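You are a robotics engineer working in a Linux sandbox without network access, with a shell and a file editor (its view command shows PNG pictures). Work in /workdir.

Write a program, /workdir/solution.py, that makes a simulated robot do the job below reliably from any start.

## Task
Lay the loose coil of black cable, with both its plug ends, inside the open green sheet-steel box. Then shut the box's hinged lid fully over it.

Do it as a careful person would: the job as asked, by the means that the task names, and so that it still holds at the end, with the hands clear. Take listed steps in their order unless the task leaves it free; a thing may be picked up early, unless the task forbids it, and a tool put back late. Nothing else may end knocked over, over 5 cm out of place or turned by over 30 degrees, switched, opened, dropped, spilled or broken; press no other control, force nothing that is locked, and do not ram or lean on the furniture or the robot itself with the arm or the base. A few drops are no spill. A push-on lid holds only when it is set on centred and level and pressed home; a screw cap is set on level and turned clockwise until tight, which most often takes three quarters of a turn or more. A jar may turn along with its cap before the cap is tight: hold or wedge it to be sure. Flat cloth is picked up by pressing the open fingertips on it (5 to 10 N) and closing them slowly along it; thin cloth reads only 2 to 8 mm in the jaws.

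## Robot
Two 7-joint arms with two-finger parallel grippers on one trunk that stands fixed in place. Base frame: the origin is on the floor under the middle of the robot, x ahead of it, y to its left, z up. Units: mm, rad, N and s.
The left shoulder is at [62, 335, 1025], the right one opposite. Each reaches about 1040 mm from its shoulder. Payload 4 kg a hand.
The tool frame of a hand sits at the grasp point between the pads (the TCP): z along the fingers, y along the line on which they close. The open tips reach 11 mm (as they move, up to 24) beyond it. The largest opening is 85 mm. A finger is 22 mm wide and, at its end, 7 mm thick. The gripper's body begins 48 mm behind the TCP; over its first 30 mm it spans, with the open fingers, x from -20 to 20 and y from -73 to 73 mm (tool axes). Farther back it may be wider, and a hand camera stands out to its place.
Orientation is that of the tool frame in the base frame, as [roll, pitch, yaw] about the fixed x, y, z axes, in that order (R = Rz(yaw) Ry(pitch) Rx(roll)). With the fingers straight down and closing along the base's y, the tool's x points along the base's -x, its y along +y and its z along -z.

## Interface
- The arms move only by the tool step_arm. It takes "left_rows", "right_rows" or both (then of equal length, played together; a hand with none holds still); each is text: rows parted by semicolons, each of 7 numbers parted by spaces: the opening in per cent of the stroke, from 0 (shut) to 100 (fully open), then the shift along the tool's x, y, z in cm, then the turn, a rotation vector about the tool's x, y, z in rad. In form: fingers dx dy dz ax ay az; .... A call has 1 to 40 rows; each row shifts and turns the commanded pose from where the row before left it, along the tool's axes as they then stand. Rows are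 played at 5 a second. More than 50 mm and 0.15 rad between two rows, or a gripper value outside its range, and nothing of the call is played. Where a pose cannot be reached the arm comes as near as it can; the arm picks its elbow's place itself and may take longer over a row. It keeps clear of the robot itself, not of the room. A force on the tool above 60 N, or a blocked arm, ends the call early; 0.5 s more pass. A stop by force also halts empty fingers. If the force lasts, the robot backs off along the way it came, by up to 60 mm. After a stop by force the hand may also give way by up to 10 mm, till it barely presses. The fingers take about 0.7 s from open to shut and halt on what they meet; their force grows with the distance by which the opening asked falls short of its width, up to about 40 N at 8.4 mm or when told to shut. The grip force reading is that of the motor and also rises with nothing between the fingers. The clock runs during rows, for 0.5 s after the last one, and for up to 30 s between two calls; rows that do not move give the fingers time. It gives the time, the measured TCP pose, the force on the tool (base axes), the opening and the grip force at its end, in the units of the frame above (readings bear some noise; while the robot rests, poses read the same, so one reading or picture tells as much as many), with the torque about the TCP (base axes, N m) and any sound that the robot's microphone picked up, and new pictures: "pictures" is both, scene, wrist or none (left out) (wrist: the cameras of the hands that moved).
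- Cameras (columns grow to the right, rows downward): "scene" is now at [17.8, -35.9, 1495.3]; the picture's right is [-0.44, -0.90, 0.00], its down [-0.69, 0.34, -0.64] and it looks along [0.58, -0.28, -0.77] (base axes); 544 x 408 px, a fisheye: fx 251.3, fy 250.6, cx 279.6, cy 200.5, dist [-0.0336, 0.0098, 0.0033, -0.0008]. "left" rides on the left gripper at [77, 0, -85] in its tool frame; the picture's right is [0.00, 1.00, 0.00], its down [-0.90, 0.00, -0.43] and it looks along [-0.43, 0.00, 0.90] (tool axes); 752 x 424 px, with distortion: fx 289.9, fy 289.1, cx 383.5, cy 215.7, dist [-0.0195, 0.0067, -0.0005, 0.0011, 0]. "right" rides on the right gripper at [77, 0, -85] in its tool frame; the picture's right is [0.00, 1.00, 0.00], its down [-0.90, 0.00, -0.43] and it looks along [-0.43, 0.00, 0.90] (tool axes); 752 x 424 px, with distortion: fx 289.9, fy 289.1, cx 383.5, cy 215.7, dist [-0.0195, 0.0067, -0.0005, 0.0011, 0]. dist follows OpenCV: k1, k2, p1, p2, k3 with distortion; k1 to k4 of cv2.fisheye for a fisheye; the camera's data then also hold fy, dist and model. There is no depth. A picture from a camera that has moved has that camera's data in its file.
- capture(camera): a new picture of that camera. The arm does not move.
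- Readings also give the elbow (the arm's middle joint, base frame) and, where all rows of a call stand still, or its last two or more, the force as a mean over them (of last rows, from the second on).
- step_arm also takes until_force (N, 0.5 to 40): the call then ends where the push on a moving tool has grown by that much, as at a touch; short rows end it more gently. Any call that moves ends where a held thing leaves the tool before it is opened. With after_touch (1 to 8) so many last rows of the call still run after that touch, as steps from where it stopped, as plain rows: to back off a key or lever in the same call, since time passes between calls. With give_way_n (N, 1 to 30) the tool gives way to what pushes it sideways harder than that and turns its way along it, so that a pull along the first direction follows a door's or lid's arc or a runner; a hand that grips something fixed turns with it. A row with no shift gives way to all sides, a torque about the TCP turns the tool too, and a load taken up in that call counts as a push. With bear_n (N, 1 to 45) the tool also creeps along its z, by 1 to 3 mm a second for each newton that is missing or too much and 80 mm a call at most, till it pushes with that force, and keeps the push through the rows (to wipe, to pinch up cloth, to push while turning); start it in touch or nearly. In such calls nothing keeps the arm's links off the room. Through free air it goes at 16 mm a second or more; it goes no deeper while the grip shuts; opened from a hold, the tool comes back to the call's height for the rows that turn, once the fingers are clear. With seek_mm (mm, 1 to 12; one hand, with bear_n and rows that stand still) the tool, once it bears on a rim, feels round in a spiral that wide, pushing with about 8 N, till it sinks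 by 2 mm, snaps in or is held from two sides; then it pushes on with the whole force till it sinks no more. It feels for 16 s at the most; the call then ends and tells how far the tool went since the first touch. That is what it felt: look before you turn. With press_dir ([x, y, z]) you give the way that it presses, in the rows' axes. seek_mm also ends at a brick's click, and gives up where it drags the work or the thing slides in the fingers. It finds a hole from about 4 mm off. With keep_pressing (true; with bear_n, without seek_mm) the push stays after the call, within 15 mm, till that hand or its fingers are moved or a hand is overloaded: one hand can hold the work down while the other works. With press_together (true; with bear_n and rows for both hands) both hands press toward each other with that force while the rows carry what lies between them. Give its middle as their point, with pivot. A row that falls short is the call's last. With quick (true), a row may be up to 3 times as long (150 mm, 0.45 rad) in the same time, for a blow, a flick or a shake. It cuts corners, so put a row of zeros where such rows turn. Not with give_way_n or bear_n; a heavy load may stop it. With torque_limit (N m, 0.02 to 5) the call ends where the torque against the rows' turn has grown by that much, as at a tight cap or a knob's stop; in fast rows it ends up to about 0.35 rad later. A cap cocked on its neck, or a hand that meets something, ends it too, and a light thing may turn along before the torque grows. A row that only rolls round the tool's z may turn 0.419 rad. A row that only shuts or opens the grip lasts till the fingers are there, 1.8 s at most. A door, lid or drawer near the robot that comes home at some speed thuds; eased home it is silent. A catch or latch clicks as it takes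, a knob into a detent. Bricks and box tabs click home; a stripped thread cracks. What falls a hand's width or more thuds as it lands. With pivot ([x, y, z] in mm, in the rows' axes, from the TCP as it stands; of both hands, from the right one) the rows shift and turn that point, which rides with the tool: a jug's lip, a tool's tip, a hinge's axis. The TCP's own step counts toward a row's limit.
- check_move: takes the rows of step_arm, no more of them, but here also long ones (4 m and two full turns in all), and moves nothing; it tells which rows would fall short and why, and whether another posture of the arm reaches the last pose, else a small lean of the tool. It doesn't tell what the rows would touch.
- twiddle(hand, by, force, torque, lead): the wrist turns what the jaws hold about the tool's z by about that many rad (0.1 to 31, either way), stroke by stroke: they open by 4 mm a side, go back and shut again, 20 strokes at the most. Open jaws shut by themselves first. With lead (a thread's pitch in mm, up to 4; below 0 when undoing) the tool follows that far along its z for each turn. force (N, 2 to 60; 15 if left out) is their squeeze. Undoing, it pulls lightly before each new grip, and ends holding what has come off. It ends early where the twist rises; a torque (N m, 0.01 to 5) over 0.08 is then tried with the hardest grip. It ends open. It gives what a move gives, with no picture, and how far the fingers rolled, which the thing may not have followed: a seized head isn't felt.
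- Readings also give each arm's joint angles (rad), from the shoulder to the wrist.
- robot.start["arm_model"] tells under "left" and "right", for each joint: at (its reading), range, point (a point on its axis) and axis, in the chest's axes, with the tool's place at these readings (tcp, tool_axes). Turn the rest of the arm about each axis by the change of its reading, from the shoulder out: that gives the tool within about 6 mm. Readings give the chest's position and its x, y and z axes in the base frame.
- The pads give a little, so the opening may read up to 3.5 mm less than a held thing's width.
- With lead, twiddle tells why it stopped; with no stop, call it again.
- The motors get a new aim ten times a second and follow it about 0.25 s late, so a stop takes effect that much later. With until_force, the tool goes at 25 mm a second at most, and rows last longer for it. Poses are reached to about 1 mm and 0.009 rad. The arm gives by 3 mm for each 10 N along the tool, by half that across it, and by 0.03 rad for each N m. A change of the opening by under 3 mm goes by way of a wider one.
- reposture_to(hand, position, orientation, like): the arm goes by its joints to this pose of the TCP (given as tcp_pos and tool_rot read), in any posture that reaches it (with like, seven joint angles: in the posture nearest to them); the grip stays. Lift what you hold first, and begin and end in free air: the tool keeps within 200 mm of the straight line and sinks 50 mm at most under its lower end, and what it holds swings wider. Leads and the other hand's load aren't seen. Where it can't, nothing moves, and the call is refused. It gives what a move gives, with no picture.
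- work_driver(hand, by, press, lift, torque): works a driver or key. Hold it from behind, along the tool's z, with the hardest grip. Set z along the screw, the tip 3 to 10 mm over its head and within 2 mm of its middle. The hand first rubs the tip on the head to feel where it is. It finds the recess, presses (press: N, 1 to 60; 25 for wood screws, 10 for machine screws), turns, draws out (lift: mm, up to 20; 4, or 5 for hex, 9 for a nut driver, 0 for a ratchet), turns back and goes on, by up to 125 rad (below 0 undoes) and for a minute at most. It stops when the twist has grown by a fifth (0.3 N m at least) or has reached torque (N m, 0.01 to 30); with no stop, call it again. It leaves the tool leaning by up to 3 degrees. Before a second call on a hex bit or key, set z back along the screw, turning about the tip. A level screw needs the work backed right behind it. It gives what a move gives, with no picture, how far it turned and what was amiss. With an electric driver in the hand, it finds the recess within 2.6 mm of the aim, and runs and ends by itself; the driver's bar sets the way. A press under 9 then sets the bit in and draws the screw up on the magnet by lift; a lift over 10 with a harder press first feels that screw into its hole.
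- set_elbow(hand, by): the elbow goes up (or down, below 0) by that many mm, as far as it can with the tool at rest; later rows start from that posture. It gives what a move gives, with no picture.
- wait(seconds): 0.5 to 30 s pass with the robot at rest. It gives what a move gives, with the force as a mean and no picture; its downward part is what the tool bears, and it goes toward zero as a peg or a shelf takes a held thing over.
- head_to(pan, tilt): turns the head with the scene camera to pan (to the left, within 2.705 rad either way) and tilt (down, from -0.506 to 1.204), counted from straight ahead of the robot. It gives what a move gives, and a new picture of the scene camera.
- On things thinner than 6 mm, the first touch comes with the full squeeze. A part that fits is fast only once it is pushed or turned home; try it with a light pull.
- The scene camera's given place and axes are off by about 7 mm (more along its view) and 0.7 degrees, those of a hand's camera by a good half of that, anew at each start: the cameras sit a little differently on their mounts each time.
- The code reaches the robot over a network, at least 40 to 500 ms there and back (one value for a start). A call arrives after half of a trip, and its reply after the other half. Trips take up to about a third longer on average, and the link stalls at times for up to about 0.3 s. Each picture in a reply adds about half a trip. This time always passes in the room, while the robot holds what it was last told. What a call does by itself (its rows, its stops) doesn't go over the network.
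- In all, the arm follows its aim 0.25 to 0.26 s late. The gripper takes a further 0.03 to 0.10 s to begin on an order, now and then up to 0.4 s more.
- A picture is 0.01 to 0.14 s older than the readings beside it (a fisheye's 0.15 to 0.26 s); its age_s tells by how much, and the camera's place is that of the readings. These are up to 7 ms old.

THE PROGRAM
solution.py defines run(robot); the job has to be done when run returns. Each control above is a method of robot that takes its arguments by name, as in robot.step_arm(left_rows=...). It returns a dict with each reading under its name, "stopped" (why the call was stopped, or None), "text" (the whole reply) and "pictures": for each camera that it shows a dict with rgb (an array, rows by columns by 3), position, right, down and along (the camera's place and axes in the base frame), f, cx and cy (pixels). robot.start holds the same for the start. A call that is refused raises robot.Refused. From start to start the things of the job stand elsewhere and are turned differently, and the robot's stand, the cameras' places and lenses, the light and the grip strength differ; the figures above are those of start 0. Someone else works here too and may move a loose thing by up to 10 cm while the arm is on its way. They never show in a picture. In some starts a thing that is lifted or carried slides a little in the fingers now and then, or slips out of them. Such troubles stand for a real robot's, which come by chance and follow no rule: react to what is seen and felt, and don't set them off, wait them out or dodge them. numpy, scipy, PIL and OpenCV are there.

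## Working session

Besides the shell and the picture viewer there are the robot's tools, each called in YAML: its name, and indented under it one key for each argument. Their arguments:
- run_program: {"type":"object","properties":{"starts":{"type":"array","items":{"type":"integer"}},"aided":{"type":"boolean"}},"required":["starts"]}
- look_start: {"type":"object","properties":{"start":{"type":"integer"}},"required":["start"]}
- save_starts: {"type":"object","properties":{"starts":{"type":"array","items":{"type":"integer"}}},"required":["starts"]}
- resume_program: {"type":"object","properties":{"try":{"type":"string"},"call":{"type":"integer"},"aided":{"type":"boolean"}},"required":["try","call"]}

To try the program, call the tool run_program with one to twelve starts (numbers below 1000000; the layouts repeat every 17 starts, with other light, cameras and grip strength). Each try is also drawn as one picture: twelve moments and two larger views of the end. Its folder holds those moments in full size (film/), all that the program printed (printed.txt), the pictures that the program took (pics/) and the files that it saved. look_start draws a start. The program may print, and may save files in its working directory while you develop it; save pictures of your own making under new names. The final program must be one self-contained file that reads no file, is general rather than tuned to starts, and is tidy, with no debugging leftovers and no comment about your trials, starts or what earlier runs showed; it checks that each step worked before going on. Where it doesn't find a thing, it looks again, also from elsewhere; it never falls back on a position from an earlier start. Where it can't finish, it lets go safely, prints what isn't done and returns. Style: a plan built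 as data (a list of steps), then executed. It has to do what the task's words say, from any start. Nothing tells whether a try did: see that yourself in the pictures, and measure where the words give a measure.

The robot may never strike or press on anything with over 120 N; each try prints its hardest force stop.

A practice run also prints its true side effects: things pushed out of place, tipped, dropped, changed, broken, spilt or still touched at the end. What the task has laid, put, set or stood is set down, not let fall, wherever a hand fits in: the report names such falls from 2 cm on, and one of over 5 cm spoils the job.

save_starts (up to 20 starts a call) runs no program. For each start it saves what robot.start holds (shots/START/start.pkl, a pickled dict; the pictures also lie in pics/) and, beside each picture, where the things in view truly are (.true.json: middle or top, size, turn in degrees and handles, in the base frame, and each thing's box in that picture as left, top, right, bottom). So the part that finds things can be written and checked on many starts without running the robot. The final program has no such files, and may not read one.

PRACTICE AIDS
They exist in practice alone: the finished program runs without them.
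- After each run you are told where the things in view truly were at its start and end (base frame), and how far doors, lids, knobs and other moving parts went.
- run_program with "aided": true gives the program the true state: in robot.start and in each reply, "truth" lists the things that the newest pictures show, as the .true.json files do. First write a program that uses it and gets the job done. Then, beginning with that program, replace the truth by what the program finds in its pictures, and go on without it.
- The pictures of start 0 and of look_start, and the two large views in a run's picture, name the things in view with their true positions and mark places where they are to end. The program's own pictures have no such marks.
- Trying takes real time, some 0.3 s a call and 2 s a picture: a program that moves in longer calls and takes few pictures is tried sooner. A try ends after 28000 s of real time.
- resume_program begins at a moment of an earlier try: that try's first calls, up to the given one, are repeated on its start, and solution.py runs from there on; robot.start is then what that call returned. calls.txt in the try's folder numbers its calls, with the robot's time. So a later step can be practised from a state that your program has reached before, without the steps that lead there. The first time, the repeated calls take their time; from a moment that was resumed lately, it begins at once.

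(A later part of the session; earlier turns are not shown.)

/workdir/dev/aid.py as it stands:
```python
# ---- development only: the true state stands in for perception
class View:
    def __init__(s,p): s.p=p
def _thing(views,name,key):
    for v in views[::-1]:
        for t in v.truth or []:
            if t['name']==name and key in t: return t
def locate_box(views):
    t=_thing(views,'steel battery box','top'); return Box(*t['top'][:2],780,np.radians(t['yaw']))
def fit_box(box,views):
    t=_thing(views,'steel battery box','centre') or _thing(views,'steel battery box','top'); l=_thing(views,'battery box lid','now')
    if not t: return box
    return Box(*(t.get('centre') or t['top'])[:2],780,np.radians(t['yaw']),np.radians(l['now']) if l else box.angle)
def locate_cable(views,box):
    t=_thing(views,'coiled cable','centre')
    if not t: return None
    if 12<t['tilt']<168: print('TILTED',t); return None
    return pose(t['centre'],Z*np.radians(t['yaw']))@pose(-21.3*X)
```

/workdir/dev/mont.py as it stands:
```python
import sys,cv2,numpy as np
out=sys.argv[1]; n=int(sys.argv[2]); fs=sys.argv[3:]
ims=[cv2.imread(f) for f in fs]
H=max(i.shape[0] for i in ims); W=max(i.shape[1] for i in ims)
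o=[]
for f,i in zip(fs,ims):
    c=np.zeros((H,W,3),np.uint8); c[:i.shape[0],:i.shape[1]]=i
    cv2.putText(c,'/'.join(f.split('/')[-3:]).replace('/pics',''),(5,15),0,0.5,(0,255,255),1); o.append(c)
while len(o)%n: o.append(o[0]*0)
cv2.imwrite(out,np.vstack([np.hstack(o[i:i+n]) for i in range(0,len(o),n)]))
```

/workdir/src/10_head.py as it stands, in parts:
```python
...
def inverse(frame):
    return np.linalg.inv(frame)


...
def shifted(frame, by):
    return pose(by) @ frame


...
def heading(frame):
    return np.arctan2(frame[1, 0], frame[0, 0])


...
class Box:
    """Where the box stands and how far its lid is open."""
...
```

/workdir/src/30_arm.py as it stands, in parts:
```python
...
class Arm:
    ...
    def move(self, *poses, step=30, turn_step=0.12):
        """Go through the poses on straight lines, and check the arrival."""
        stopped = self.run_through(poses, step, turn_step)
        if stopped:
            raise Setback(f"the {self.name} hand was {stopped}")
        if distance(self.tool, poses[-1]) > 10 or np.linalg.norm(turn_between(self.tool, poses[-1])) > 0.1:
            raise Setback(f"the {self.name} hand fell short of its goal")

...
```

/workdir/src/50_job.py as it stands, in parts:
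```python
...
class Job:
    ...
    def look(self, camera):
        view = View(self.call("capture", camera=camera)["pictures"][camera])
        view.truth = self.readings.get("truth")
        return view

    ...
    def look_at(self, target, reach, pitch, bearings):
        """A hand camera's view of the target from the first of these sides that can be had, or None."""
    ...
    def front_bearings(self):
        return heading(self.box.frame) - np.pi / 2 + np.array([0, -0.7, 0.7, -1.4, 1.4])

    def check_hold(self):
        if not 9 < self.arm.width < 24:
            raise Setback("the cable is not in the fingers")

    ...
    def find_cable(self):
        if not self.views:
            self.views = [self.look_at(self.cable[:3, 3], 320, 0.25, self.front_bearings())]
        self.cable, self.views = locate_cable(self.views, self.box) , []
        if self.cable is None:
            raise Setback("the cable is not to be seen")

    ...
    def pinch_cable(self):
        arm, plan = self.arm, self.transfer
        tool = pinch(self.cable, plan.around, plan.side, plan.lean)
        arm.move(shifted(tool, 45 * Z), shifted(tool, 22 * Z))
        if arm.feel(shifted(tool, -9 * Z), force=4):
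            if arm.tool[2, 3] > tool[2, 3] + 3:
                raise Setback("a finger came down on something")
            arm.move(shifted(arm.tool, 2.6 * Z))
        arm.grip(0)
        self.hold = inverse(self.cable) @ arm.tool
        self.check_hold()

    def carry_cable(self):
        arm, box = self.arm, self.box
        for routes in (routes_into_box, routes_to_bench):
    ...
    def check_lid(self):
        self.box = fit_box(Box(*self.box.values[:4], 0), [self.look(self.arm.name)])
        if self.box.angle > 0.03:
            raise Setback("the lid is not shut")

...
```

View /workdir/runs/008_start2/film.png

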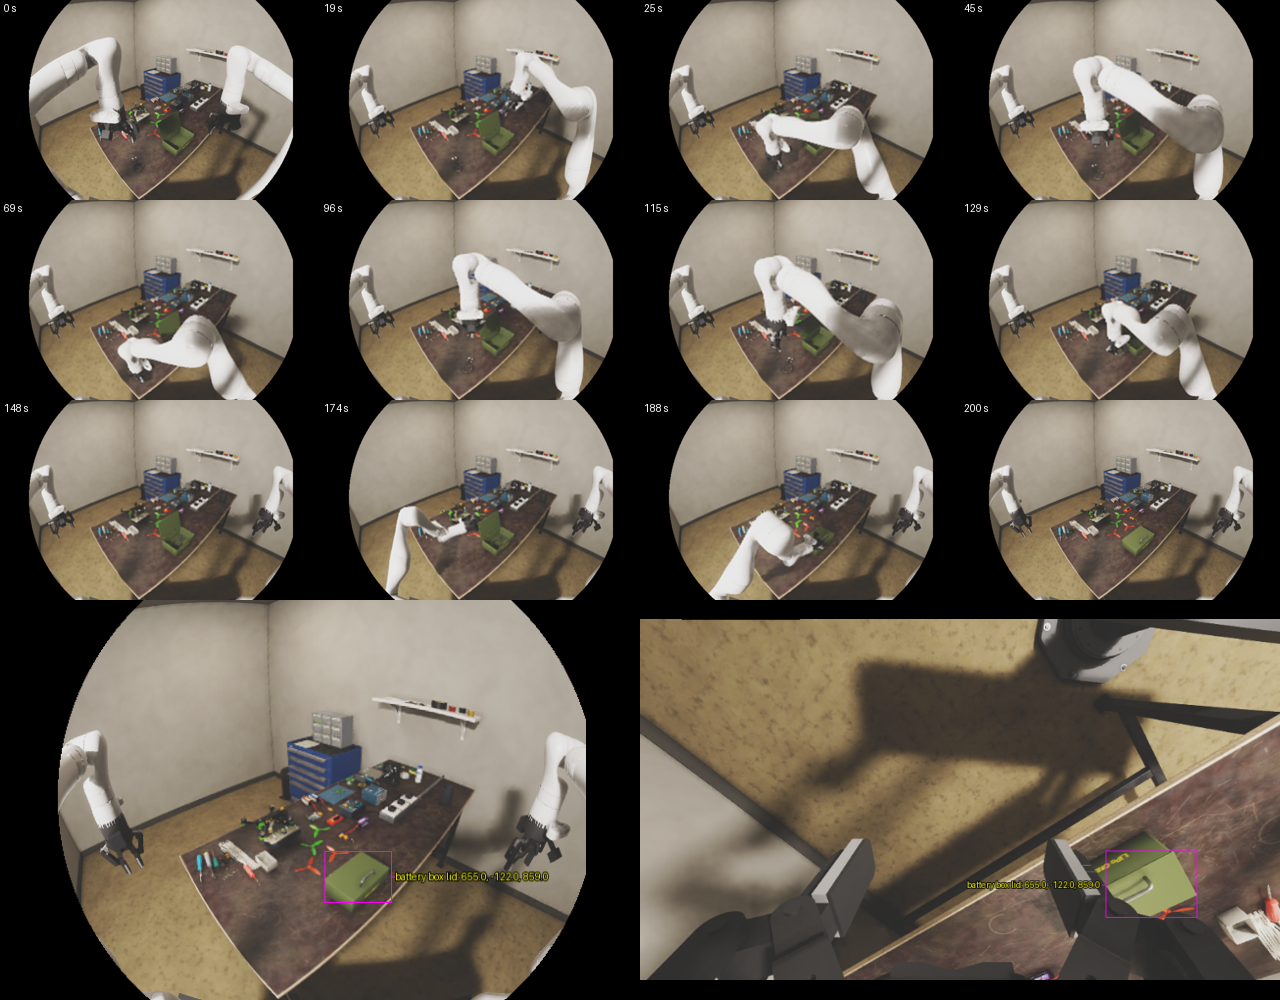

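```bash
cd /workdir; cut -c1-220 runs/008_start2/printed.txt | head -60; echo; cut -c1-200 runs/008_start4/printed.txt | head -42
```

```text
  1        find_box PIC scene ([456.0, 166.0, 787.0], 30.0, 0) ([658.0, -120.0, 783.0], -45.0) 105.0
  2        find_box PIC left ([456.0, 166.0, 787.0], 30.0, 0) ([658.0, -120.0, 783.0], -45.0) 105.0
  3        find_box PIC right ([456.0, 166.0, 787.0], 30.0, 0) ([658.0, -120.0, 783.0], -45.0) 105.0
  4    3.9 find_box l [373.5, 499.7, 1140.0] w85.1 F[-0.4, 0.3, 0.2] q[-0.4  0.1  0.1  1.5 -0.   1.6  2.6]  
  5   19.1 find_box r [621.9, -155.9, 1120.1] w85.1 F[-0.4, 0.1, -0.3] q[ 0.3  0.6  0.1  0.9 -0.2  1.5 -2.6]  
  6   20.2 find_box r [621.5, -156.3, 1069.1] w85.1 F[-0.3, -0.4, 0.6] q[ 0.3  0.6  0.1  1.1 -0.1  1.4 -2.6]  
  7        find_box PIC right ([456.0, 166.0, 787.0], 30.0, 0) ([658.0, -120.0, 817.0], -45.0) 105.0
  8   25.0 reach_for_cable r [412.6, 141.3, 882.9] w41.4 F[0.2, -0.7, -0.3] q[ 0.8  0.8 -0.2  1.2  0.2  1.2 -2.1]  
  9        reach_for_cable PIC right ([456.0, 166.0, 787.0], 30.0, 0) ([658.0, -120.0, 817.0], -45.0) 105.0
 10   26.3 pinch_cable r [414.0, 144.0, 827.3] w41.4 F[-0.6, 0.2, 1.2] q[ 0.8  0.9 -0.2  1.2  0.2  1.  -2.1]  
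 11   27.9 pinch_cable r [413.9, 141.8, 816.4] w41.4 F[-0.3, -0.2, -0.2] q[ 0.8  0.9 -0.2  1.3  0.2  1.  -2.1] stopped in row 5 (right hand): the force on the tool changed by as much as was asked 
Could not pinch the coil: a finger came down on something.
 12   29.1 let_go r [412.1, 140.9, 881.2] w41.4 F[-0.2, 0.7, -0.9] q[ 0.8  0.8 -0.2  1.2  0.1  1.2 -2.1]  
 13   31.7 find_cable r [382.1, 102.8, 1117.7] w41.4 F[-0.7, 0.0, 0.5] q[ 0.8  0.6 -0.2  0.8  0.1  1.7 -2. ]  
 14   45.0 find_cable r [387.2, 91.3, 1120.0] w41.4 F[0.8, 0.7, 0.7] q[ 0.9  0.6 -0.   0.9  0.   1.7  2.3]  
 15   46.6 find_cable r [435.0, 153.4, 1014.5] w85.3 F[0.0, -0.2, 0.6] q[ 0.9  0.8 -0.   0.8  0.   1.6  2.3]  
 16        find_cable PIC right ([394.0, 159.0, 787.0], 28.0, 0) ([658.0, -120.0, 817.0], -45.0) 105.0
 17   49.5 reach_for_cable r [383.7, 90.3, 1118.3] w85.3 F[0.1, 0.3, -0.4] q[ 0.9  0.5  0.   0.9 -0.   1.7  2.3]  
 18   63.0 reach_for_cable r [340.1, 118.7, 1119.9] w85.3 F[-0.6, -0.5, -0.6] q[ 1.   0.5  0.   0.9 -0.   1.7 -2.1]  
 19   65.7 reach_for_cable r [350.5, 139.6, 878.2] w42.3 F[-0.3, -1.0, 0.5] q[ 1.   0.7 -0.   1.4 -0.   1.1 -2.1]  
 20        reach_for_cable PIC right ([394.0, 159.0, 787.0], 28.0, 0) ([658.0, -120.0, 817.0], -45.0) 105.0
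 21   66.9 pinch_cable r [350.3, 135.0, 829.0] w42.3 F[-0.4, 0.2, 0.6] q[ 1.   0.8  0.   1.4 -0.   0.9 -2.1]  
 22   69.4 pinch_cable r [351.8, 134.5, 802.1] w42.3 F[-0.8, 0.4, -0.2] q[ 1.   0.8  0.   1.4 -0.   0.9 -2.1] stopped in row 9 (right hand): the force on the tool changed by as much as was asked 
 23   70.1 pinch_cable r [351.4, 135.2, 805.2] w42.3 F[-0.7, -0.2, -0.7] q[ 1.   0.8  0.   1.4 -0.   0.9 -2.1]  
 24   71.9 pinch_cable r [350.7, 134.9, 804.6] w13.9 F[-0.5, 0.7, 0.3] q[ 1.   0.8  0.   1.4 -0.   0.9 -2.1]  
 25   73.0 carry_cable r [351.2, 134.7, 830.2] w13.9 F[-0.6, -0.2, -1.1] q[ 1.   0.8  0.   1.4 -0.   0.9 -2.1]  
 26        carry_cable PIC right ([394.0, 157.0, 812.0], 27.0, 0) ([658.0, -120.0, 817.0], -45.0) 105.0
 27   76.5 carry_cable r [443.4, 80.3, 830.0] w0.0 F[0.8, 0.1, 0.5] q[ 1.   0.8  0.3  1.4 -0.2  1.  -2.7] stopped in row 14 (right hand): the held thing left the tool 
Could not carry the cable over the box: the right hand was stopped in row 14 (right hand): the held thing left the tool; the commanded pose is now the measured one.
 28   77.5 let_go r [442.2, 80.8, 881.2] w0.0 F[0.5, 0.1, 0.5] q[ 1.   0.7  0.3  1.3 -0.2  1.1 -2.7]  
 29   80.1 find_cable r [421.6, 57.3, 1117.9] w0.0 F[-0.4, -0.9, 0.5] q[ 1.   0.5  0.3  0.9 -0.2  1.7 -2.8]  
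 30   95.9 find_cable r [445.2, 46.7, 1120.1] w0.0 F[0.0, 0.0, 0.4] q[ 0.7  0.6 -0.1  0.8  0.   1.7  2.4]  
 31   97.1 find_cable r [466.7, 68.0, 1037.9] w85.5 F[-0.2, -0.5, -0.1] q[ 0.8  0.7 -0.   1.   0.   1.5  2.4]  
 32        find_cable PIC right ([453.0, 96.0, 787.0], -12.0, 0) ([658.0, -120.0, 817.0], -45.0) 105.0
 33  100.1 reach_for_cable r [437.7, 40.3, 1121.0] w85.5 F[0.6, 0.5, 0.6] q[ 0.7  0.5 -0.1  0.9  0.   1.7  2.4]  
 34  115.4 reach_for_cable r [392.9, 90.2, 1119.7] w85.5 F[-0.2, 0.6, -0.9] q[ 1.   0.6  0.2  0.9 -0.1  1.7 -2.6]  
 35  117.8 reach_for_cable r [405.0, 104.4, 879.2] w42.2 F[-0.2, 0.0, 0.6] q[ 1.   0.7  0.2  1.4 -0.2  1.1 -2.6]  
 36        reach_for_cable PIC right ([453.0, 96.0, 787.0], -12.0, 0) ([658.0, -120.0, 817.0], -45.0) 105.0
 37  119.7 pinch_cable r [404.6, 106.9, 829.1] w42.2 F[-0.3, 1.0, 0.8] q[ 1.   0.8  0.2  1.4 -0.2  1.  -2.5]  
 38  122.1 pinch_cable r [406.7, 107.3, 802.2] w42.2 F[-0.3, -0.1, 0.5] q[ 1.   0.8  0.2  1.4 -0.2  0.9 -2.5] stopped in row 9 (right hand): the force on the tool changed by as much as was asked 
 39  122.9 pinch_cable r [408.1, 106.4, 805.7] w42.2 F[0.7, -0.3, 0.0] q[ 1.   0.8  0.2  1.4 -0.2  0.9 -2.5]  
 40  125.4 pinch_cable r [407.8, 106.9, 806.2] w14.1 F[-0.2, -0.4, -0.3] q[ 1.   0.8  0.2  1.4 -0.2  0.9 -2.5]  
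 41  126.5 carry_cable r [405.1, 107.8, 830.5] w14.1 F[-1.2, 0.1, -1.0] q[ 1.   0.8  0.2  1.4 -0.2  1.  -2.5]  
 42        carry_cable PIC right ([453.0, 98.0, 812.0], -11.0, 0) ([658.0, -120.0, 817.0], -45.0) 105.0
 43  129.3 carry_cable r [495.7, 40.8, 902.8] w14.3 F[-0.9, 0.7, -0.8] q[ 0.9  0.8  0.4  1.2 -0.3  1.2 -2.9]  
 44        carry_cable PIC right ([530.0, 6.0, 880.0], -44.0, 1) ([658.0, -120.0, 817.0], -45.0) 105.0
 45  132.2 carry_cable r [639.8, -96.6, 902.6] w13.9 F[0.5, 0.2, 0.1] q[ 0.5  0.9  0.4  1.  -0.3  1.3 -2.6]  
 46        carry_cable PIC right ([675.0, -131.0, 880.0], -41.0, 1) ([658.0, -120.0, 817.0], -45.0) 105.0
 47  137.9 set_cable_down r [640.6, -99.0, 813.2] w13.9 F[0.4, 0.1, -0.7] q[ 0.5  1.   0.4  1.1 -0.3  1.1 -2.5] stopped in row 25 (right hand): the force on the tool changed by as much as was asked 
 48  139.5 set_cable_down r [640.6, -98.9, 813.2] w31.9 F[0.1, -0.4, 0.1] q[ 0.5  1.   0.4  1.1 -0.3  1.1 -2.5]  
 49  140.9 set_cable_down r [638.2, -99.7, 906.7] w31.9 F[0.5, 0.3, 0.1] q[ 0.5  0.9  0.4  1.  -0.3  1.3 -2.5]  
 50  142.1 check_cable r [657.1, -121.6, 967.7] w85.2 F[-0.2, 0.4, -0.9] q[ 0.5  0.9  0.4  0.8 -0.3  1.5 -2.5]  
 51        check_cable PIC right ([675.0, -133.0, 791.0], -41.0, 0) ([658.0, -120.0, 817.0], -45.0) 105.0
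 52  144.5 take_handle r [563.9, -153.0, 1120.3] w85.2 F[0.3, 0.4, 0.3] q[ 0.5  0.6  0.4  0.9 -0.2  1.7 -2.5]  
 53  147.8 take_handle r [373.5, -499.6, 1140.4] w85.2 F[0.3, -0.5, 0.5] q[-0.4  0.1  0.1  1.5 -0.   1.6 -2.5]  
 54  163.8 take_handle l [657.3, 140.6, 1120.1] w85.1 F[-0.5, 0.2, 0.5] q[-0.3  0.7 -0.1  1.8  1.3 -1.4 -2.4]  
 55  165.6 take_handle l [656.8, 138.8, 948.5] w50.5 F[0.3, 0.2, 0.0] q[-0.3  1.1 -0.1  1.7  1.3 -1.5 -2.1]  
 56        take_handle PIC left ([675.0, -133.0, 791.0], -41.0, 0) ([658.0, -120.0, 817.0], -45.0) 105.0
 57  166.9 take_handle l [690.3, 69.5, 951.8] w50.5 F[0.8, -0.3, -0.1] q[-0.1  1.1 -0.2  1.6  1.2 -1.4 -2.1]  
 58        take_handle PIC left ([675.0, -133.0, 791.0], -41.0, 0) ([658.0, -120.0, 817.0], -45.0) 105.0

  1        find_box PIC scene ([400.0, 50.0, 787.0], -15.0, 0) ([622.0, -85.0, 817.0], -45.0) 105.0
  2        find_box PIC left ([400.0, 50.0, 787.0], -15.0, 0) ([622.0, -85.0, 817.0], -45.0) 105.0
  3        find_box PIC right ([400.0, 50.0, 787.0], -15.0, 0) ([622.0, -85.0, 817.0], -45.0) 105.0
  4    4.3 find_box l [373.1, 500.2, 1140.7] w85.2 F[0.2, 0.1, 0.0] q[-0.5  0.1 -0.   1.4 -0.   1.6  2.5]  
  5   21.2 find_box r [585.6, -121.9, 1120.1] w85.2 F[-0.8, 1.2, 0.3] q[ 0.4  0.5  0.1  1.  -0.1  1.5 -2.6]  
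  6   22.4 find_box r [585.5, -119.4, 1068.4] w85.2 F[0.6, -0.3, 0.4] q[ 0.4  0.5  0.1  1.2 -0.1  1.3 -2.6]  
  7        find_box PIC right ([400.0, 50.0, 787.0], -15.0, 0) ([622.0, -85.0, 817.0], -45.0) 105.0
  8   25.4 reach_for_cable r [585.5, -119.9, 1121.6] w85.2 F[0.3, -0.1, -0.2] q[ 0.4  0.5  0.1  1.  -0.1  1.5 -2.7]  
  9   28.6 reach_for_cable r [373.1, -499.7, 1140.1] w85.2 F[-0.3, -0.2, 0.1] q[-0.4  0.1  0.1  1.5 -0.   1.6 -2.6]  
 10   33.0 reach_for_cable l [353.1, 64.2, 877.7] w42.4 F[0.1, 0.4, 0.4] q[ 0.4  0.5 -0.4  1.9  0.3  0.8  0.8]  
 11        reach_for_cable PIC left ([400.0, 50.0, 787.0], -15.0, 0) ([622.0, -85.0, 817.0], -45.0) 105.0
 12   34.8 pinch_cable l [353.7, 62.0, 827.2] w42.4 F[0.3, -0.4, -0.1] q[ 0.5  0.6 -0.4  2.   0.3  0.7  0.8]  
 13   37.5 pinch_cable l [354.0, 61.7, 802.3] w42.4 F[0.3, -0.1, 1.4] q[ 0.5  0.6 -0.3  2.   0.3  0.6  0.8] stopped in row 8 (left hand): the force on the tool changed by as much as was asked 
 14   38.6 pinch_cable l [354.0, 62.4, 804.5] w42.4 F[-1.2, 0.3, 0.2] q[ 0.5  0.6 -0.3  2.   0.3  0.6  0.8]  
 15   40.6 pinch_cable l [354.1, 62.2, 804.6] w14.3 F[-0.2, 0.7, -0.5] q[ 0.5  0.6 -0.3  2.   0.3  0.6  0.8]  
 16   41.9 carry_cable l [352.3, 63.3, 829.3] w14.3 F[-0.5, -0.3, -0.5] q[ 0.5  0.6 -0.4  2.   0.3  0.7  0.8]  
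 17        carry_cable PIC left ([400.0, 50.0, 812.0], -16.0, 0) ([622.0, -85.0, 817.0], -45.0) 105.0
 18   45.5 carry_cable l [455.3, 80.0, 894.5] w0.3 F[0.0, 0.4, -0.5] q[ 0.2  0.6 -0.6  1.7  0.4  1.   1.5] stopped in row 10 (left hand): the held thing left the tool 
Could not carry the cable over the box: the left hand was stopped in row 10 (left hand): the held thing left the tool; the commanded pose is now the measured one.
 19   47.8 find_cable l [472.9, 61.8, 1101.9] w85.1 F[-0.8, -0.9, -1.1] q[ 0.2  0.5 -0.6  1.1  0.3  1.6  1.6]  
 20        find_cable PIC left ([464.0, 59.0, 787.0], -44.0, 0) ([622.0, -85.0, 817.0], -45.0) 105.0
 21   51.4 reach_for_cable l [427.8, 93.1, 881.4] w42.5 F[0.6, -0.5, 0.0] q[ 0.2  0.6 -0.6  1.8  0.4  0.9  1.4]  
 22        reach_for_cable PIC left ([464.0, 59.0, 787.0], -44.0, 0) ([622.0, -85.0, 817.0], -45.0) 105.0
 23   53.4 pinch_cable l [430.0, 91.6, 826.6] w42.5 F[-0.8, 0.4, 0.3] q[ 0.2  0.7 -0.5  1.8  0.4  0.8  1.4]  
 24   55.9 pinch_cable l [429.2, 93.2, 802.1] w42.5 F[0.0, 0.3, 0.8] q[ 0.2  0.7 -0.5  1.9  0.5  0.7  1.3] stopped in row 8 (left hand): the force on the tool changed by as much as was asked 
 25   57.0 pinch_cable l [428.2, 93.6, 805.6] w42.5 F[0.1, -0.4, 0.0] q[ 0.2  0.7 -0.5  1.9  0.5  0.7  1.3]  
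 26   59.0 pinch_cable l [428.1, 93.6, 805.2] w14.3 F[0.4, 0.1, -0.6] q[ 0.2  0.7 -0.5  1.9  0.5  0.7  1.3]  
 27   60.3 carry_cable l [427.6, 92.7, 829.7] w14.3 F[0.2, 0.4, -0.5] q[ 0.2  0.6 -0.5  1.8  0.5  0.8  1.4]  
 28        carry_cable PIC left ([463.0, 59.0, 811.0], -44.0, 0) ([622.0, -85.0, 817.0], -45.0) 105.0
 29   62.7 carry_cable l [457.9, 80.8, 901.7] w14.3 F[-0.3, -0.1, -0.7] q[ 0.2  0.6 -0.6  1.6  0.4  1.   1.5]  
 30        carry_cable PIC left ([493.0, 46.0, 883.0], -45.0, 0) ([622.0, -85.0, 817.0], -45.0) 105.0
 31   66.3 carry_cable l [599.2, -65.3, 901.6] w13.9 F[0.0, 0.6, -0.3] q[ 0.5  1.1 -0.5  0.7  0.4  1.5  1.6]  
 32        carry_cable PIC left ([633.0, -100.0, 883.0], -49.0, 0) ([622.0, -85.0, 817.0], -45.0) 105.0
 33   72.9 set_cable_down l [601.7, -60.1, 809.6] w13.9 F[0.6, 0.4, 0.3] q[ 0.5  1.1 -0.5  0.8  0.5  1.3  1.5] stopped in row 26 (left hand): the force on the tool changed by as much as was asked 
 34   74.8 set_cable_down l [600.9, -59.9, 809.7] w32.0 F[0.2, -0.5, 0.2] q[ 0.5  1.1 -0.5  0.8  0.5  1.3  1.5]  
 35   76.4 set_cable_down l [598.9, -63.9, 905.5] w32.0 F[0.1, -0.5, 0.8] q[ 0.5  1.  -0.5  0.7  0.4  1.5  1.6]  
 36   79.2 check_cable l [486.1, 19.9, 1120.6] w32.0 F[0.4, 0.2, -0.3] q[ 0.4  0.6 -0.6  0.9  0.3  1.7  1.5]  
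 37   82.4 check_cable l [373.5, 499.6, 1140.5] w32.0 F[0.4, -0.3, 0.4] q[-0.5  0.1  0.   1.5 -0.   1.6  1.6]  
 38   86.9 check_cable r [620.1, -84.6, 964.7] w85.2 F[-0.1, -0.3, 0.4] q[ 0.3  0.8 -0.2  0.9  0.2  1.4 -2.9]  
 39        check_cable PIC right ([635.0, -95.0, 791.0], -49.0, 0) ([622.0, -85.0, 817.0], -45.0) 105.0
 40   90.0 take_handle r [539.2, -123.1, 1122.5] w85.2 F[-1.0, -1.2, -0.5] q[ 0.3  0.5 -0.3  0.9  0.1  1.7 -2.8]  
 41   93.0 take_handle r [373.6, -500.8, 1140.4] w85.2 F[-0.8, -0.4, 0.1] q[-0.4  0.1  0.1  1.5 -0.   1.6 -2.7]  
```

```bash
cd /workdir; ls runs/008_start2/pics | head -60; python3 dev/mont.py /tmp/m.png 2 runs/008_start2/pics/007_right.png runs/008_start2/pics/009_right.png runs/008_start2/pics/042_right.png runs/008_start2/pics/044_right.png runs/008_start2/pics/046_right.png runs/008_start2/pics/051_right.png runs/008_start2/pics/056_left.png runs/008_start2/pics/058_left.png
```

```text
000_left.json
000_left.png
000_right.json
000_right.png
000_scene.json
000_scene.png
001_scene.json
001_scene.png
002_left.json
002_left.png
003_right.json
003_right.png
008_right.json
008_right.png
011_right.json
011_right.png
020_right.json
020_right.png
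025_right.json
025_right.png
032_right.json
032_right.png
040_right.json
040_right.png
045_right.json
045_right.png
052_right.json
052_right.png
055_right.json
055_right.png
057_right.json
057_right.png
063_right.json
063_right.png
070_left.json
070_left.png
072_left.json
072_left.png
083_left.json
083_left.png[ WARN:0@0.013] global loadsave.cpp:275 findDecoder imread_('runs/008_start2/pics/007_right.png'): can't open/read file: check file path/integrity
[ WARN:0@0.013] global loadsave.cpp:275 findDecoder imread_('runs/008_start2/pics/009_right.png'): can't open/read file: check file path/integrity
[ WARN:0@0.013] global loadsave.cpp:275 findDecoder imread_('runs/008_start2/pics/042_right.png'): can't open/read file: check file path/integrity
[ WARN:0@0.013] global loadsave.cpp:275 findDecoder imread_('runs/008_start2/pics/044_right.png'): can't open/read file: check file path/integrity
[ WARN:0@0.013] global loadsave.cpp:275 findDecoder imread_('runs/008_start2/pics/046_right.png'): can't open/read file: check file path/integrity
[ WARN:0@0.013] global loadsave.cpp:275 findDecoder imread_('runs/008_start2/pics/051_right.png'): can't open/read file: check file path/integrity
[ WARN:0@0.013] global loadsave.cpp:275 findDecoder imread_('runs/008_start2/pics/056_left.png'): can't open/read file: check file path/integrity
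[ WARN:0@0.013] global loadsave.cpp:275 findDecoder imread_('runs/008_start2/pics/058_left.png'): can't open/read file: check file path/integrity
Traceback (most recent call last):
  File "/workdir/dev/mont.py", line 4, in <module>
    H=max(i.shape[0] for i in ims); W=max(i.shape[1] for i in ims)
  File "/workdir/dev/mont.py", line 4, in <genexpr>
    H=max(i.shape[0] for i in ims); W=max(i.shape[1] for i in ims)
          ^^^^^^^
AttributeError: 'NoneType' object has no attribute 'shape'
```

View /tmp/m.png

```text
The path /tmp/m.png does not exist. Please provide a valid path.
```

```bash
cd /workdir; p=runs/008_start2/pics; python3 dev/mont.py /tmp/m.png 2 $p/008_right.png $p/011_right.png $p/052_right.png $p/055_right.png $p/057_right.png $p/063_right.png $p/070_left.png $p/072_left.png; head -14 runs/008_start2/calls.txt | cut -c1-150
```

```text
1 0.2 s capture
2 0.3 s capture
3 0.5 s capture
4 3.9 s reposture_to
5 19.1 s reposture_to
6 20.2 s step_arm
7 20.3 s capture
8 25.0 s step_arm
9 25.1 s capture
10 26.3 s step_arm
11 27.9 s step_arm
12 29.1 s step_arm
13 31.7 s step_arm
14 45.0 s reposture_to
```

View /tmp/m.png

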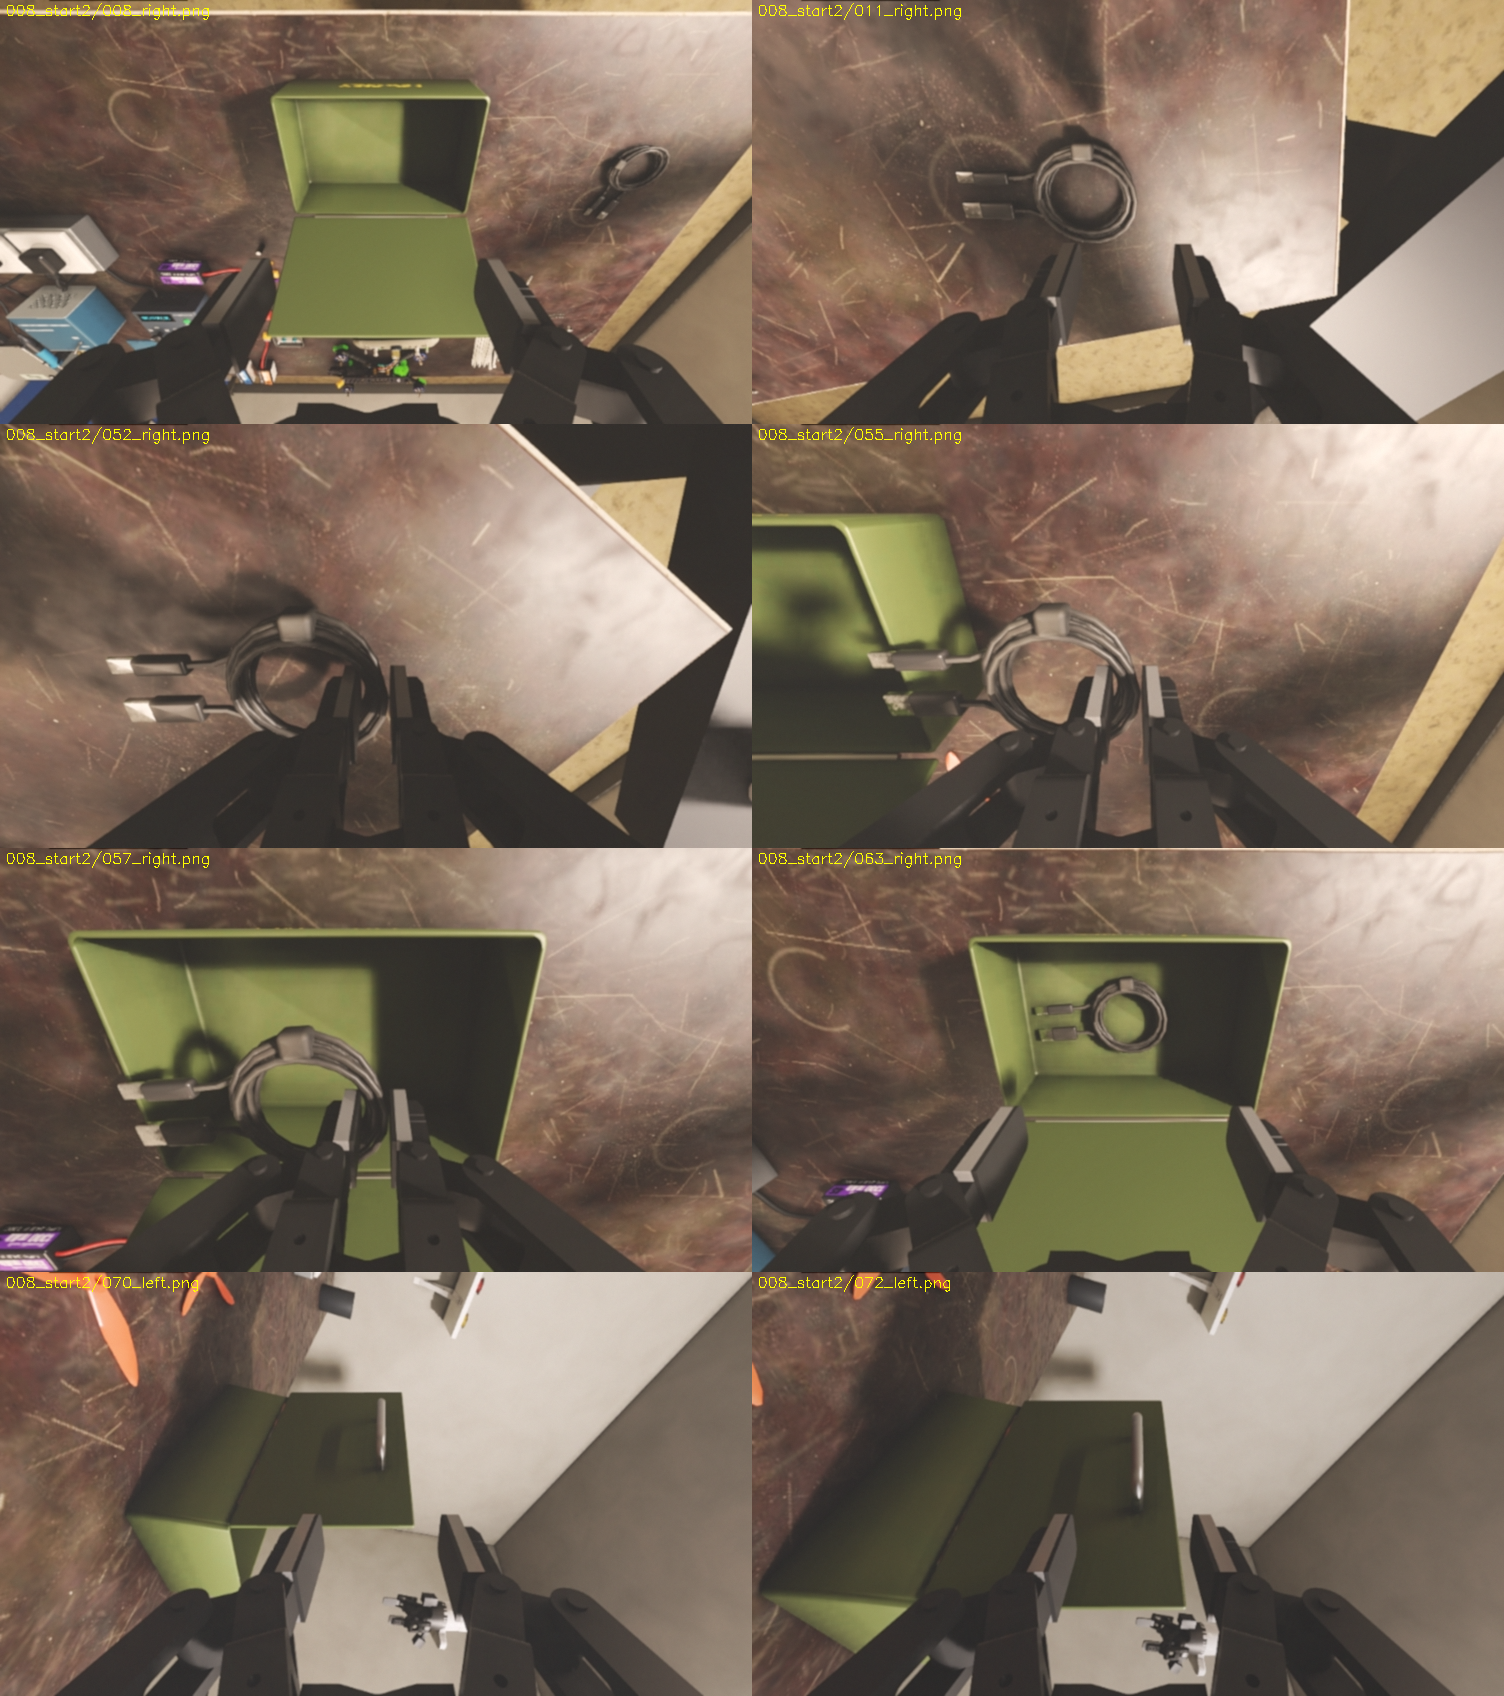

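```bash
cd /workdir; python3 - <<'E'
s=open('src/50_job.py').read()
s=s.replace("""        arm.move(shifted(tool, 45 * Z), shifted(tool, 22 * Z))
""","""        arm.move(shifted(tool, 45 * Z), shifted(tool, 25 * Z))
        self.look(arm.name)
""")
s=s.replace("""        self.hold = inverse(self.cable) @ arm.tool
        self.check_hold()

    def carry""","""        self.hold = inverse(self.cable) @ arm.tool
        self.look(arm.name)
        self.check_hold()

    def carry""")
s=s.replace("""self.look_at(self.cable[:3, 3], 320, 0.25, self.front_bearings())]""","""self.look_at(self.cable[:3, 3], 300, 0.25, heading(self.arm.tool) + np.array([0, -0.7, 0.7, -1.4, 1.4]))]""")
s=s.replace("""        self.box = fit_box(Box(*self.box.values[:4], 0), [self.look(self.arm.name)])
""","""        self.box = fit_box(Box(*self.box.values[:4], 0), [self.look(self.arm.name)])
        self.look("scene")
""")
open('src/50_job.py','w').write(s)
E
cat > mk_aided.sh <<'E'
cat src/10_head.py dev/aid.py src/30_arm.py src/40_plan.py src/50_job.py dev/log.py > solution.py
E
sh mk_aided.sh
```

```text
(no output)
```

run_program:
  starts: [6,7,8,9,10,11,12,13,14,15,16,17]
  aided: true

```text
start 6: the program ran to its end; ended at 114 s after 45 calls; force stops 0; side effects: none; picture: runs/009_start6/film.png
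truly, at the start (base frame, mm): coiled cable middle [395.0, 48.0, 787.0], turned 59.0 degrees; steel battery box top [693.0, -156.0, 783.0], turned -45.0 degrees; battery box lid middle [759.0, -89.0, 927.0], turned to 105.0 degrees (shut 0.0, open 105.0)
truly, at the end (base frame, mm): battery box lid middle [690.0, -157.0, 859.0], turned to -0.0 degrees (shut 0.0, open 105.0)
truly, parts that move: battery box lid turns from 0 (shut) to 105 (open) degrees: 105 at the start, 0 to 105 on the way, -0 at the end; transmitter model wheel turns from 0 (shut) to 360 (open) degrees: -0 at the start, -0 to -0 on the way, -0 at the end; pitch stick turns from 0 (shut) to 24 (open) degrees: -0.1 at the start, -0.1 to -0.1 on the way, -0.1 at the end; roll stick turns from 0 (shut) to 22 (open) degrees: -0 at the start, -0 to -0 on the way, -0 at the end; throttle stick turns from -24 (shut) to 24 (open) degrees: -24 at the start, -24 to -24 on the way, -24 at the end; yaw stick turns from 0 (shut) to 22 (open) degrees: -0 at the start, -0 to -0 on the way, -0 at the end
] q[ 0.4  0.9  0.2  0.9 -0.2  1.4 -2.6]  
 25   52.2 check_cable r [693.5, -155.6, 966.1] w85.2 F[0.2, 0.4, -0.1] q[ 0.3  1.   0.2  0.6 -0.2  1.6 -2.6]  
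 26        check_cable PIC right ([704.0, -171.0, 791.0], -48.0, 0) ([693.0, -156.0, 817.0], -45.0) 105.0
 27   54.8 take_handle r [567.5, -188.3, 1119.7] w85.2 F[0.0, -0.1, 0.2] q[ 0.4  0.5  0.2  0.9 -0.1  1.7 -2.5]  
 28   57.8 take_handle r [373.5, -499.4, 1141.0] w85.2 F[1.0, -0.7, 0.2] q[-0.4  0.1  0.1  1.5 -0.   1.6 -2.5]  
 29   73.4 take_handle l [692.4, 103.9, 1120.0] w84.9 F[-0.3, 0.5, -0.7] q[-0.1  0.8 -0.1  1.6  1.3 -1.4 -2.5]  
 30   75.4 take_handle l [690.4, 104.6, 947.3] w50.3 F[0.5, 0.3, -0.1] q[-0.1  1.1 -0.1  1.6  1.3 -1.5 -2.2]  
 31        take_handle PIC left ([704.0, -171.0, 791.0], -48.0, 0) ([693.0, -156.0, 817.0], -45.0) 105.0
 32   77.7 take_handle l [727.7, 32.1, 954.7] w50.3 F[0.2, 0.3, 0.7] q[-0.   1.1 -0.1  1.5  1.1 -1.4 -2.2]  
 33        take_handle PIC left ([704.0, -171.0, 791.0], -48.0, 0) ([693.0, -156.0, 817.0], -45.0) 105.0
 34   82.6 take_handle l [762.5, -40.0, 962.0] w50.3 F[-0.7, 0.4, -0.1] q[ 0.1  1.2 -0.1  1.3  1.1 -1.2 -2.3]  
 35   85.5 take_handle l [762.3, -40.1, 961.3] w7.7 F[-0.4, -0.6, 0.1] q[ 0.1  1.2 -0.1  1.3  1.1 -1.2 -2.3]  
 36   89.3 ease_lid_down l [713.6, -87.6, 977.4] w7.7 F[1.8, 0.5, -3.9] q[ 0.3  1.  -0.   1.5  1.  -1.1 -1.8]  
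 37   92.4 ease_lid_down l [667.6, -134.8, 952.0] w7.7 F[-0.9, 2.8, -0.7] q[ 0.5  0.9  0.1  1.7  0.8 -0.9 -1.2]  
 38   95.5 ease_lid_down l [638.9, -162.1, 894.4] w7.7 F[-0.7, -1.1, -0.3] q[ 0.9  0.9  0.4  1.8  0.4 -0.9 -0.6]  
 39  100.0 ease_lid_down l [636.5, -163.8, 886.3] w7.7 F[0.6, -0.2, -1.0] q[ 1.   1.   0.5  1.8  0.3 -0.9 -0.5] stopped in row 19 (left hand): the force on the tool changed by as much as was asked 
 40  101.9 ease_lid_down l [636.4, -163.8, 886.2] w32.4 F[0.6, 0.5, 0.1] q[ 1.   1.   0.5  1.8  0.3 -0.9 -0.5]  
 41  103.5 ease_lid_down l [586.9, -114.4, 980.3] w32.4 F[-0.7, 0.3, -0.2] q[ 1.   0.7  0.5  2.   0.4 -0.8 -0.5]  
 42        check_lid PIC left ([703.0, -171.0, 791.0], -48.0, 0) ([691.0, -155.0, 817.0], -45.0) -0.0
 43        check_lid PIC scene ([703.0, -171.0, 791.0], -48.0, 0) ([691.0, -155.0, 817.0], -45.0) -0.0
 44  106.7 clear_hands l [586.7, -113.9, 1118.8] w32.4 F[-0.3, -0.2, -0.1] q[ 0.9  0.4  0.4  1.9  0.7 -0.4 -0.7]  
 45  114.0 clear_hands l [373.6, 500.5, 1140.6] w32.4 F[-0.3, -0.1, -0.2] q[-0.5  0.1  0.   1.4  0.   1.6 -0.5]  
The cable lies in the box and the lid is shut.

start 7: the program ran to its end; ended at 169 s after 79 calls; force stops 0; side effects: none; picture: runs/009_start7/film.png
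truly, at the start (base frame, mm): coiled cable middle [418.0, 277.0, 787.0], turned 138.0 degrees; steel battery box top [622.0, -85.0, 783.0], turned -45.0 degrees; battery box lid middle [688.0, -19.0, 927.0], turned to 105.0 degrees (shut 0.0, open 105.0)
truly, at the end (base frame, mm): battery box lid middle [620.0, -88.0, 859.0], turned to -0.0 degrees (shut 0.0, open 105.0)
truly, parts that move: battery box lid turns from 0 (shut) to 105 (open) degrees: 105 at the start, 0 to 105 on the way, -0 at the end
.7] q[ 0.7  0.8  0.5  1.1 -0.4  1.3 -2.6]  
 59  117.0 check_cable r [622.4, -83.9, 965.7] w85.2 F[-0.7, -0.1, -0.5] q[ 0.6  0.8  0.5  0.9 -0.3  1.5 -2.6]  
 60        check_cable PIC right ([634.0, -99.0, 791.0], -52.0, 0) ([622.0, -85.0, 817.0], -45.0) 105.0
 61  119.2 take_handle r [549.1, -116.9, 1119.8] w85.2 F[-0.8, -0.2, 0.2] q[ 0.6  0.6  0.5  0.9 -0.3  1.7 -2.6]  
 62  122.8 take_handle r [372.9, -500.0, 1140.3] w85.2 F[0.1, -0.4, 0.4] q[-0.4  0.1  0.1  1.5 -0.   1.6 -2.6]  
 63  132.8 take_handle l [621.5, 174.8, 1120.4] w85.2 F[-0.1, -0.2, 0.0] q[-0.4  0.7 -0.2  1.8  1.4 -1.4 -2.4]  
 64  134.6 take_handle l [622.0, 175.4, 946.1] w50.3 F[0.5, 0.2, 0.0] q[-0.4  1.1 -0.2  1.8  1.5 -1.5 -2. ]  
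 65        take_handle PIC left ([634.0, -99.0, 791.0], -52.0, 0) ([622.0, -85.0, 817.0], -45.0) 105.0
 66  136.0 take_handle l [655.8, 102.3, 954.7] w50.3 F[-0.7, -0.3, -0.2] q[-0.3  1.1 -0.2  1.7  1.3 -1.4 -2.1]  
 67        take_handle PIC left ([634.0, -99.0, 791.0], -52.0, 0) ([622.0, -85.0, 817.0], -45.0) 105.0
 68  140.8 take_handle l [689.7, 30.4, 961.8] w50.3 F[-0.1, -0.5, 0.5] q[-0.1  1.1 -0.3  1.6  1.2 -1.3 -2.1]  
 69  142.8 take_handle l [689.3, 30.4, 961.5] w7.8 F[0.5, -0.3, 0.4] q[-0.1  1.1 -0.3  1.6  1.2 -1.3 -2.1]  
 70  146.0 ease_lid_down l [642.3, -17.2, 976.9] w7.8 F[1.2, 0.5, -4.4] q[ 0.   0.9 -0.2  1.8  1.1 -1.1 -1.6]  
 71  149.2 ease_lid_down l [596.5, -62.6, 951.4] w7.8 F[0.0, 1.6, -3.6] q[ 0.3  0.8 -0.   2.   0.8 -1.  -0.9]  
 72  152.2 ease_lid_down l [568.0, -91.3, 894.8] w7.8 F[-0.9, -0.5, -0.2] q[ 0.7  0.8  0.2  2.1  0.3 -1.1 -0.3]  
 73  157.2 ease_lid_down l [565.7, -93.0, 884.2] w7.8 F[0.8, -0.1, -2.2] q[ 0.8  0.9  0.2  2.1  0.2 -1.1 -0.2] stopped in row 21 (left hand): the force on the tool changed by as much as was asked ['heard: thud']
 74  158.8 ease_lid_down l [565.7, -93.1, 884.1] w32.3 F[0.6, -0.4, 0.3] q[ 0.8  0.9  0.2  2.1  0.2 -1.1 -0.2]  
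 75  160.4 ease_lid_down l [515.6, -42.8, 980.9] w32.3 F[-0.9, -0.6, 1.1] q[ 0.7  0.5  0.2  2.3  0.3 -1.  -0.2]  
 76        check_lid PIC left ([633.0, -100.0, 791.0], -52.0, 0) ([622.0, -86.0, 817.0], -45.0) -0.0
 77        check_lid PIC scene ([633.0, -100.0, 791.0], -52.0, 0) ([622.0, -86.0, 817.0], -45.0) -0.0
 78  162.6 clear_hands l [516.9, -42.7, 1121.3] w32.3 F[0.0, -0.9, 0.3] q[ 0.7  0.2  0.1  2.1  0.5 -0.4 -0.4]  
 79  169.2 clear_hands l [373.8, 499.3, 1140.5] w32.3 F[0.4, 0.4, 0.1] q[-0.5  0.1  0.   1.5  0.   1.6 -0.2]  
The cable lies in the box and the lid is shut.

start 8: the program ran to its end; ended at 149 s after 60 calls; force stops 0; side effects: none; picture: runs/009_start8/film.png
truly, at the start (base frame, mm): coiled cable middle [434.0, -5.0, 787.0], turned 137.0 degrees; steel battery box top [622.0, -156.0, 783.0], turned -45.0 degrees; battery box lid middle [688.0, -89.0, 927.0], turned to 105.0 degrees (shut 0.0, open 105.0)
truly, at the end (base frame, mm): battery box lid middle [619.0, -159.0, 859.0], turned to -0.0 degrees (shut 0.0, open 105.0)
truly, parts that move: battery box lid turns from 0 (shut) to 105 (open) degrees: 105 at the start, 0 to 105 on the way, -0 at the end; transmitter model wheel turns from 0 (shut) to 360 (open) degrees: -0 at the start, -0 to -0 on the way, -0 at the end; roll stick turns from 0 (shut) to 22 (open) degrees: -0 at the start, -0 to -0 on the way, -0 at the end
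.6] q[ 0.4  0.5  0.1  0.9 -0.1  1.7 -2.6]  
 40   92.6 check_cable r [621.5, -155.1, 967.3] w84.8 F[-0.8, 0.4, 1.2] q[ 0.4  0.7  0.2  1.  -0.1  1.4 -2.6]  
 41        check_cable PIC right ([635.0, -169.0, 791.0], -45.0, 0) ([622.0, -156.0, 817.0], -45.0) 105.0
 42   95.0 take_handle r [566.0, -172.6, 1118.6] w84.8 F[0.3, -0.3, -0.1] q[ 0.4  0.5  0.1  0.9 -0.1  1.7 -2.6]  
 43   97.9 take_handle r [373.5, -500.1, 1140.4] w84.8 F[-0.4, -0.5, -0.6] q[-0.5  0.1  0.1  1.4 -0.   1.6 -2.6]  
 44  112.2 take_handle l [621.3, 104.0, 1120.0] w85.1 F[0.3, 0.0, -0.7] q[-0.2  0.7 -0.2  1.9  1.3 -1.4 -2.3]  
 45  114.0 take_handle l [620.2, 103.0, 946.4] w50.5 F[0.5, 0.1, 0.0] q[-0.2  1.1 -0.1  1.9  1.3 -1.5 -2. ]  
 46        take_handle PIC left ([635.0, -169.0, 791.0], -45.0, 0) ([622.0, -156.0, 817.0], -45.0) 105.0
 47  115.3 take_handle l [655.7, 32.7, 954.5] w50.5 F[-0.3, -0.3, -0.7] q[-0.1  1.1 -0.2  1.8  1.2 -1.4 -2. ]  
 48        take_handle PIC left ([635.0, -169.0, 791.0], -45.0, 0) ([622.0, -156.0, 817.0], -45.0) 105.0
 49  120.2 take_handle l [690.9, -39.0, 962.2] w50.5 F[-0.9, -0.5, 0.1] q[ 0.   1.1 -0.2  1.6  1.1 -1.3 -2.1]  
 50  122.8 take_handle l [691.7, -38.8, 961.4] w8.2 F[0.0, -0.6, -0.9] q[ 0.   1.1 -0.2  1.6  1.1 -1.3 -2.1]  
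 51  126.5 ease_lid_down l [642.5, -88.9, 979.0] w8.2 F[1.3, 0.1, -3.7] q[ 0.2  0.9 -0.1  1.8  0.9 -1.1 -1.6]  
 52  129.5 ease_lid_down l [596.2, -133.5, 950.8] w8.2 F[1.7, -1.6, -0.8] q[ 0.6  0.8  0.1  1.9  0.6 -0.9 -1. ]  
 53  132.5 ease_lid_down l [568.6, -161.8, 894.0] w8.2 F[-1.2, 2.1, -0.6] q[ 1.   0.9  0.3  2.   0.2 -0.9 -0.4]  
 54  136.8 ease_lid_down l [565.3, -164.6, 886.2] w8.2 F[1.6, 1.2, -1.9] q[ 1.   0.9  0.4  2.   0.1 -0.9 -0.3] stopped in row 19 (left hand): the force on the tool changed by as much as was asked 
 55  138.4 ease_lid_down l [565.2, -164.6, 886.1] w32.4 F[0.9, 0.2, 0.4] q[ 1.   0.9  0.4  2.   0.1 -1.  -0.3]  
 56  140.1 ease_lid_down l [517.1, -113.8, 979.0] w32.4 F[-0.3, 0.2, -0.3] q[ 1.   0.6  0.4  2.2  0.2 -0.9 -0.3]  
 57        check_lid PIC left ([634.0, -170.0, 791.0], -45.0, 0) ([621.0, -157.0, 817.0], -45.0) -0.0
 58        check_lid PIC scene ([634.0, -170.0, 791.0], -45.0, 0) ([621.0, -157.0, 817.0], -45.0) -0.0
 59  142.3 clear_hands l [516.0, -113.5, 1121.3] w32.4 F[-0.1, -0.5, 0.9] q[ 1.   0.3  0.4  2.   0.3 -0.4 -0.3]  
 60  148.7 clear_hands l [373.1, 499.8, 1140.3] w32.4 F[0.0, 0.4, 0.0] q[-0.4  0.1  0.1  1.5 -0.   1.6 -0.3]  
The cable lies in the box and the lid is shut.

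start 9: the program ran to its end; ended at 120 s after 48 calls; force stops 0; side effects: none; picture: runs/009_start9/film.png
truly, at the start (base frame, mm): coiled cable middle [540.0, 183.0, 787.0], turned 145.0 degrees; steel battery box top [693.0, -85.0, 783.0], turned -45.0 degrees; battery box lid middle [759.0, -19.0, 927.0], turned to 105.0 degrees (shut 0.0, open 105.0)
truly, at the end (base frame, mm): battery box lid middle [692.0, -88.0, 859.0], turned to -0.0 degrees (shut 0.0, open 105.0)
truly, parts that move: battery box lid turns from 0 (shut) to 105 (open) degrees: 105 at the start, -0 to 105 on the way, -0 at the end; beeper switch turns from -16 (shut) to 16 (open) degrees: -16 at the start, -16 to -16 on the way, -16 at the end; transmitter model wheel turns from 0 (shut) to 360 (open) degrees: -0 at the start, -0 to -0 on the way, -0 at the end; roll stick turns from 0 (shut) to 22 (open) degrees: -0 at the start, -0 to -0 on the way, -0 at the end; yaw stick turns from 0 (shut) to 22 (open) degrees: -0 at the start, -0 to -0 on the way, -0 at the end
w32.0 F[0.2, -0.3, -0.2] q[ 0.6  1.   0.6  0.8 -0.5  1.4 -2.5]  
 28   62.3 check_cable r [694.1, -85.2, 965.7] w85.2 F[0.4, 0.3, 0.2] q[ 0.5  1.1  0.6  0.3 -0.5  1.8 -2.6]  
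 29        check_cable PIC right ([705.0, -96.0, 791.0], -20.0, 0) ([693.0, -85.0, 817.0], -45.0) 105.0
 30   64.7 take_handle r [555.0, -139.8, 1121.2] w85.2 F[-0.2, -0.3, -0.6] q[ 0.6  0.6  0.6  0.9 -0.3  1.8 -2.5]  
 31   68.3 take_handle r [373.4, -500.2, 1140.4] w85.2 F[-0.5, -0.5, 0.1] q[-0.4  0.1  0.1  1.5 -0.   1.6 -2.6]  
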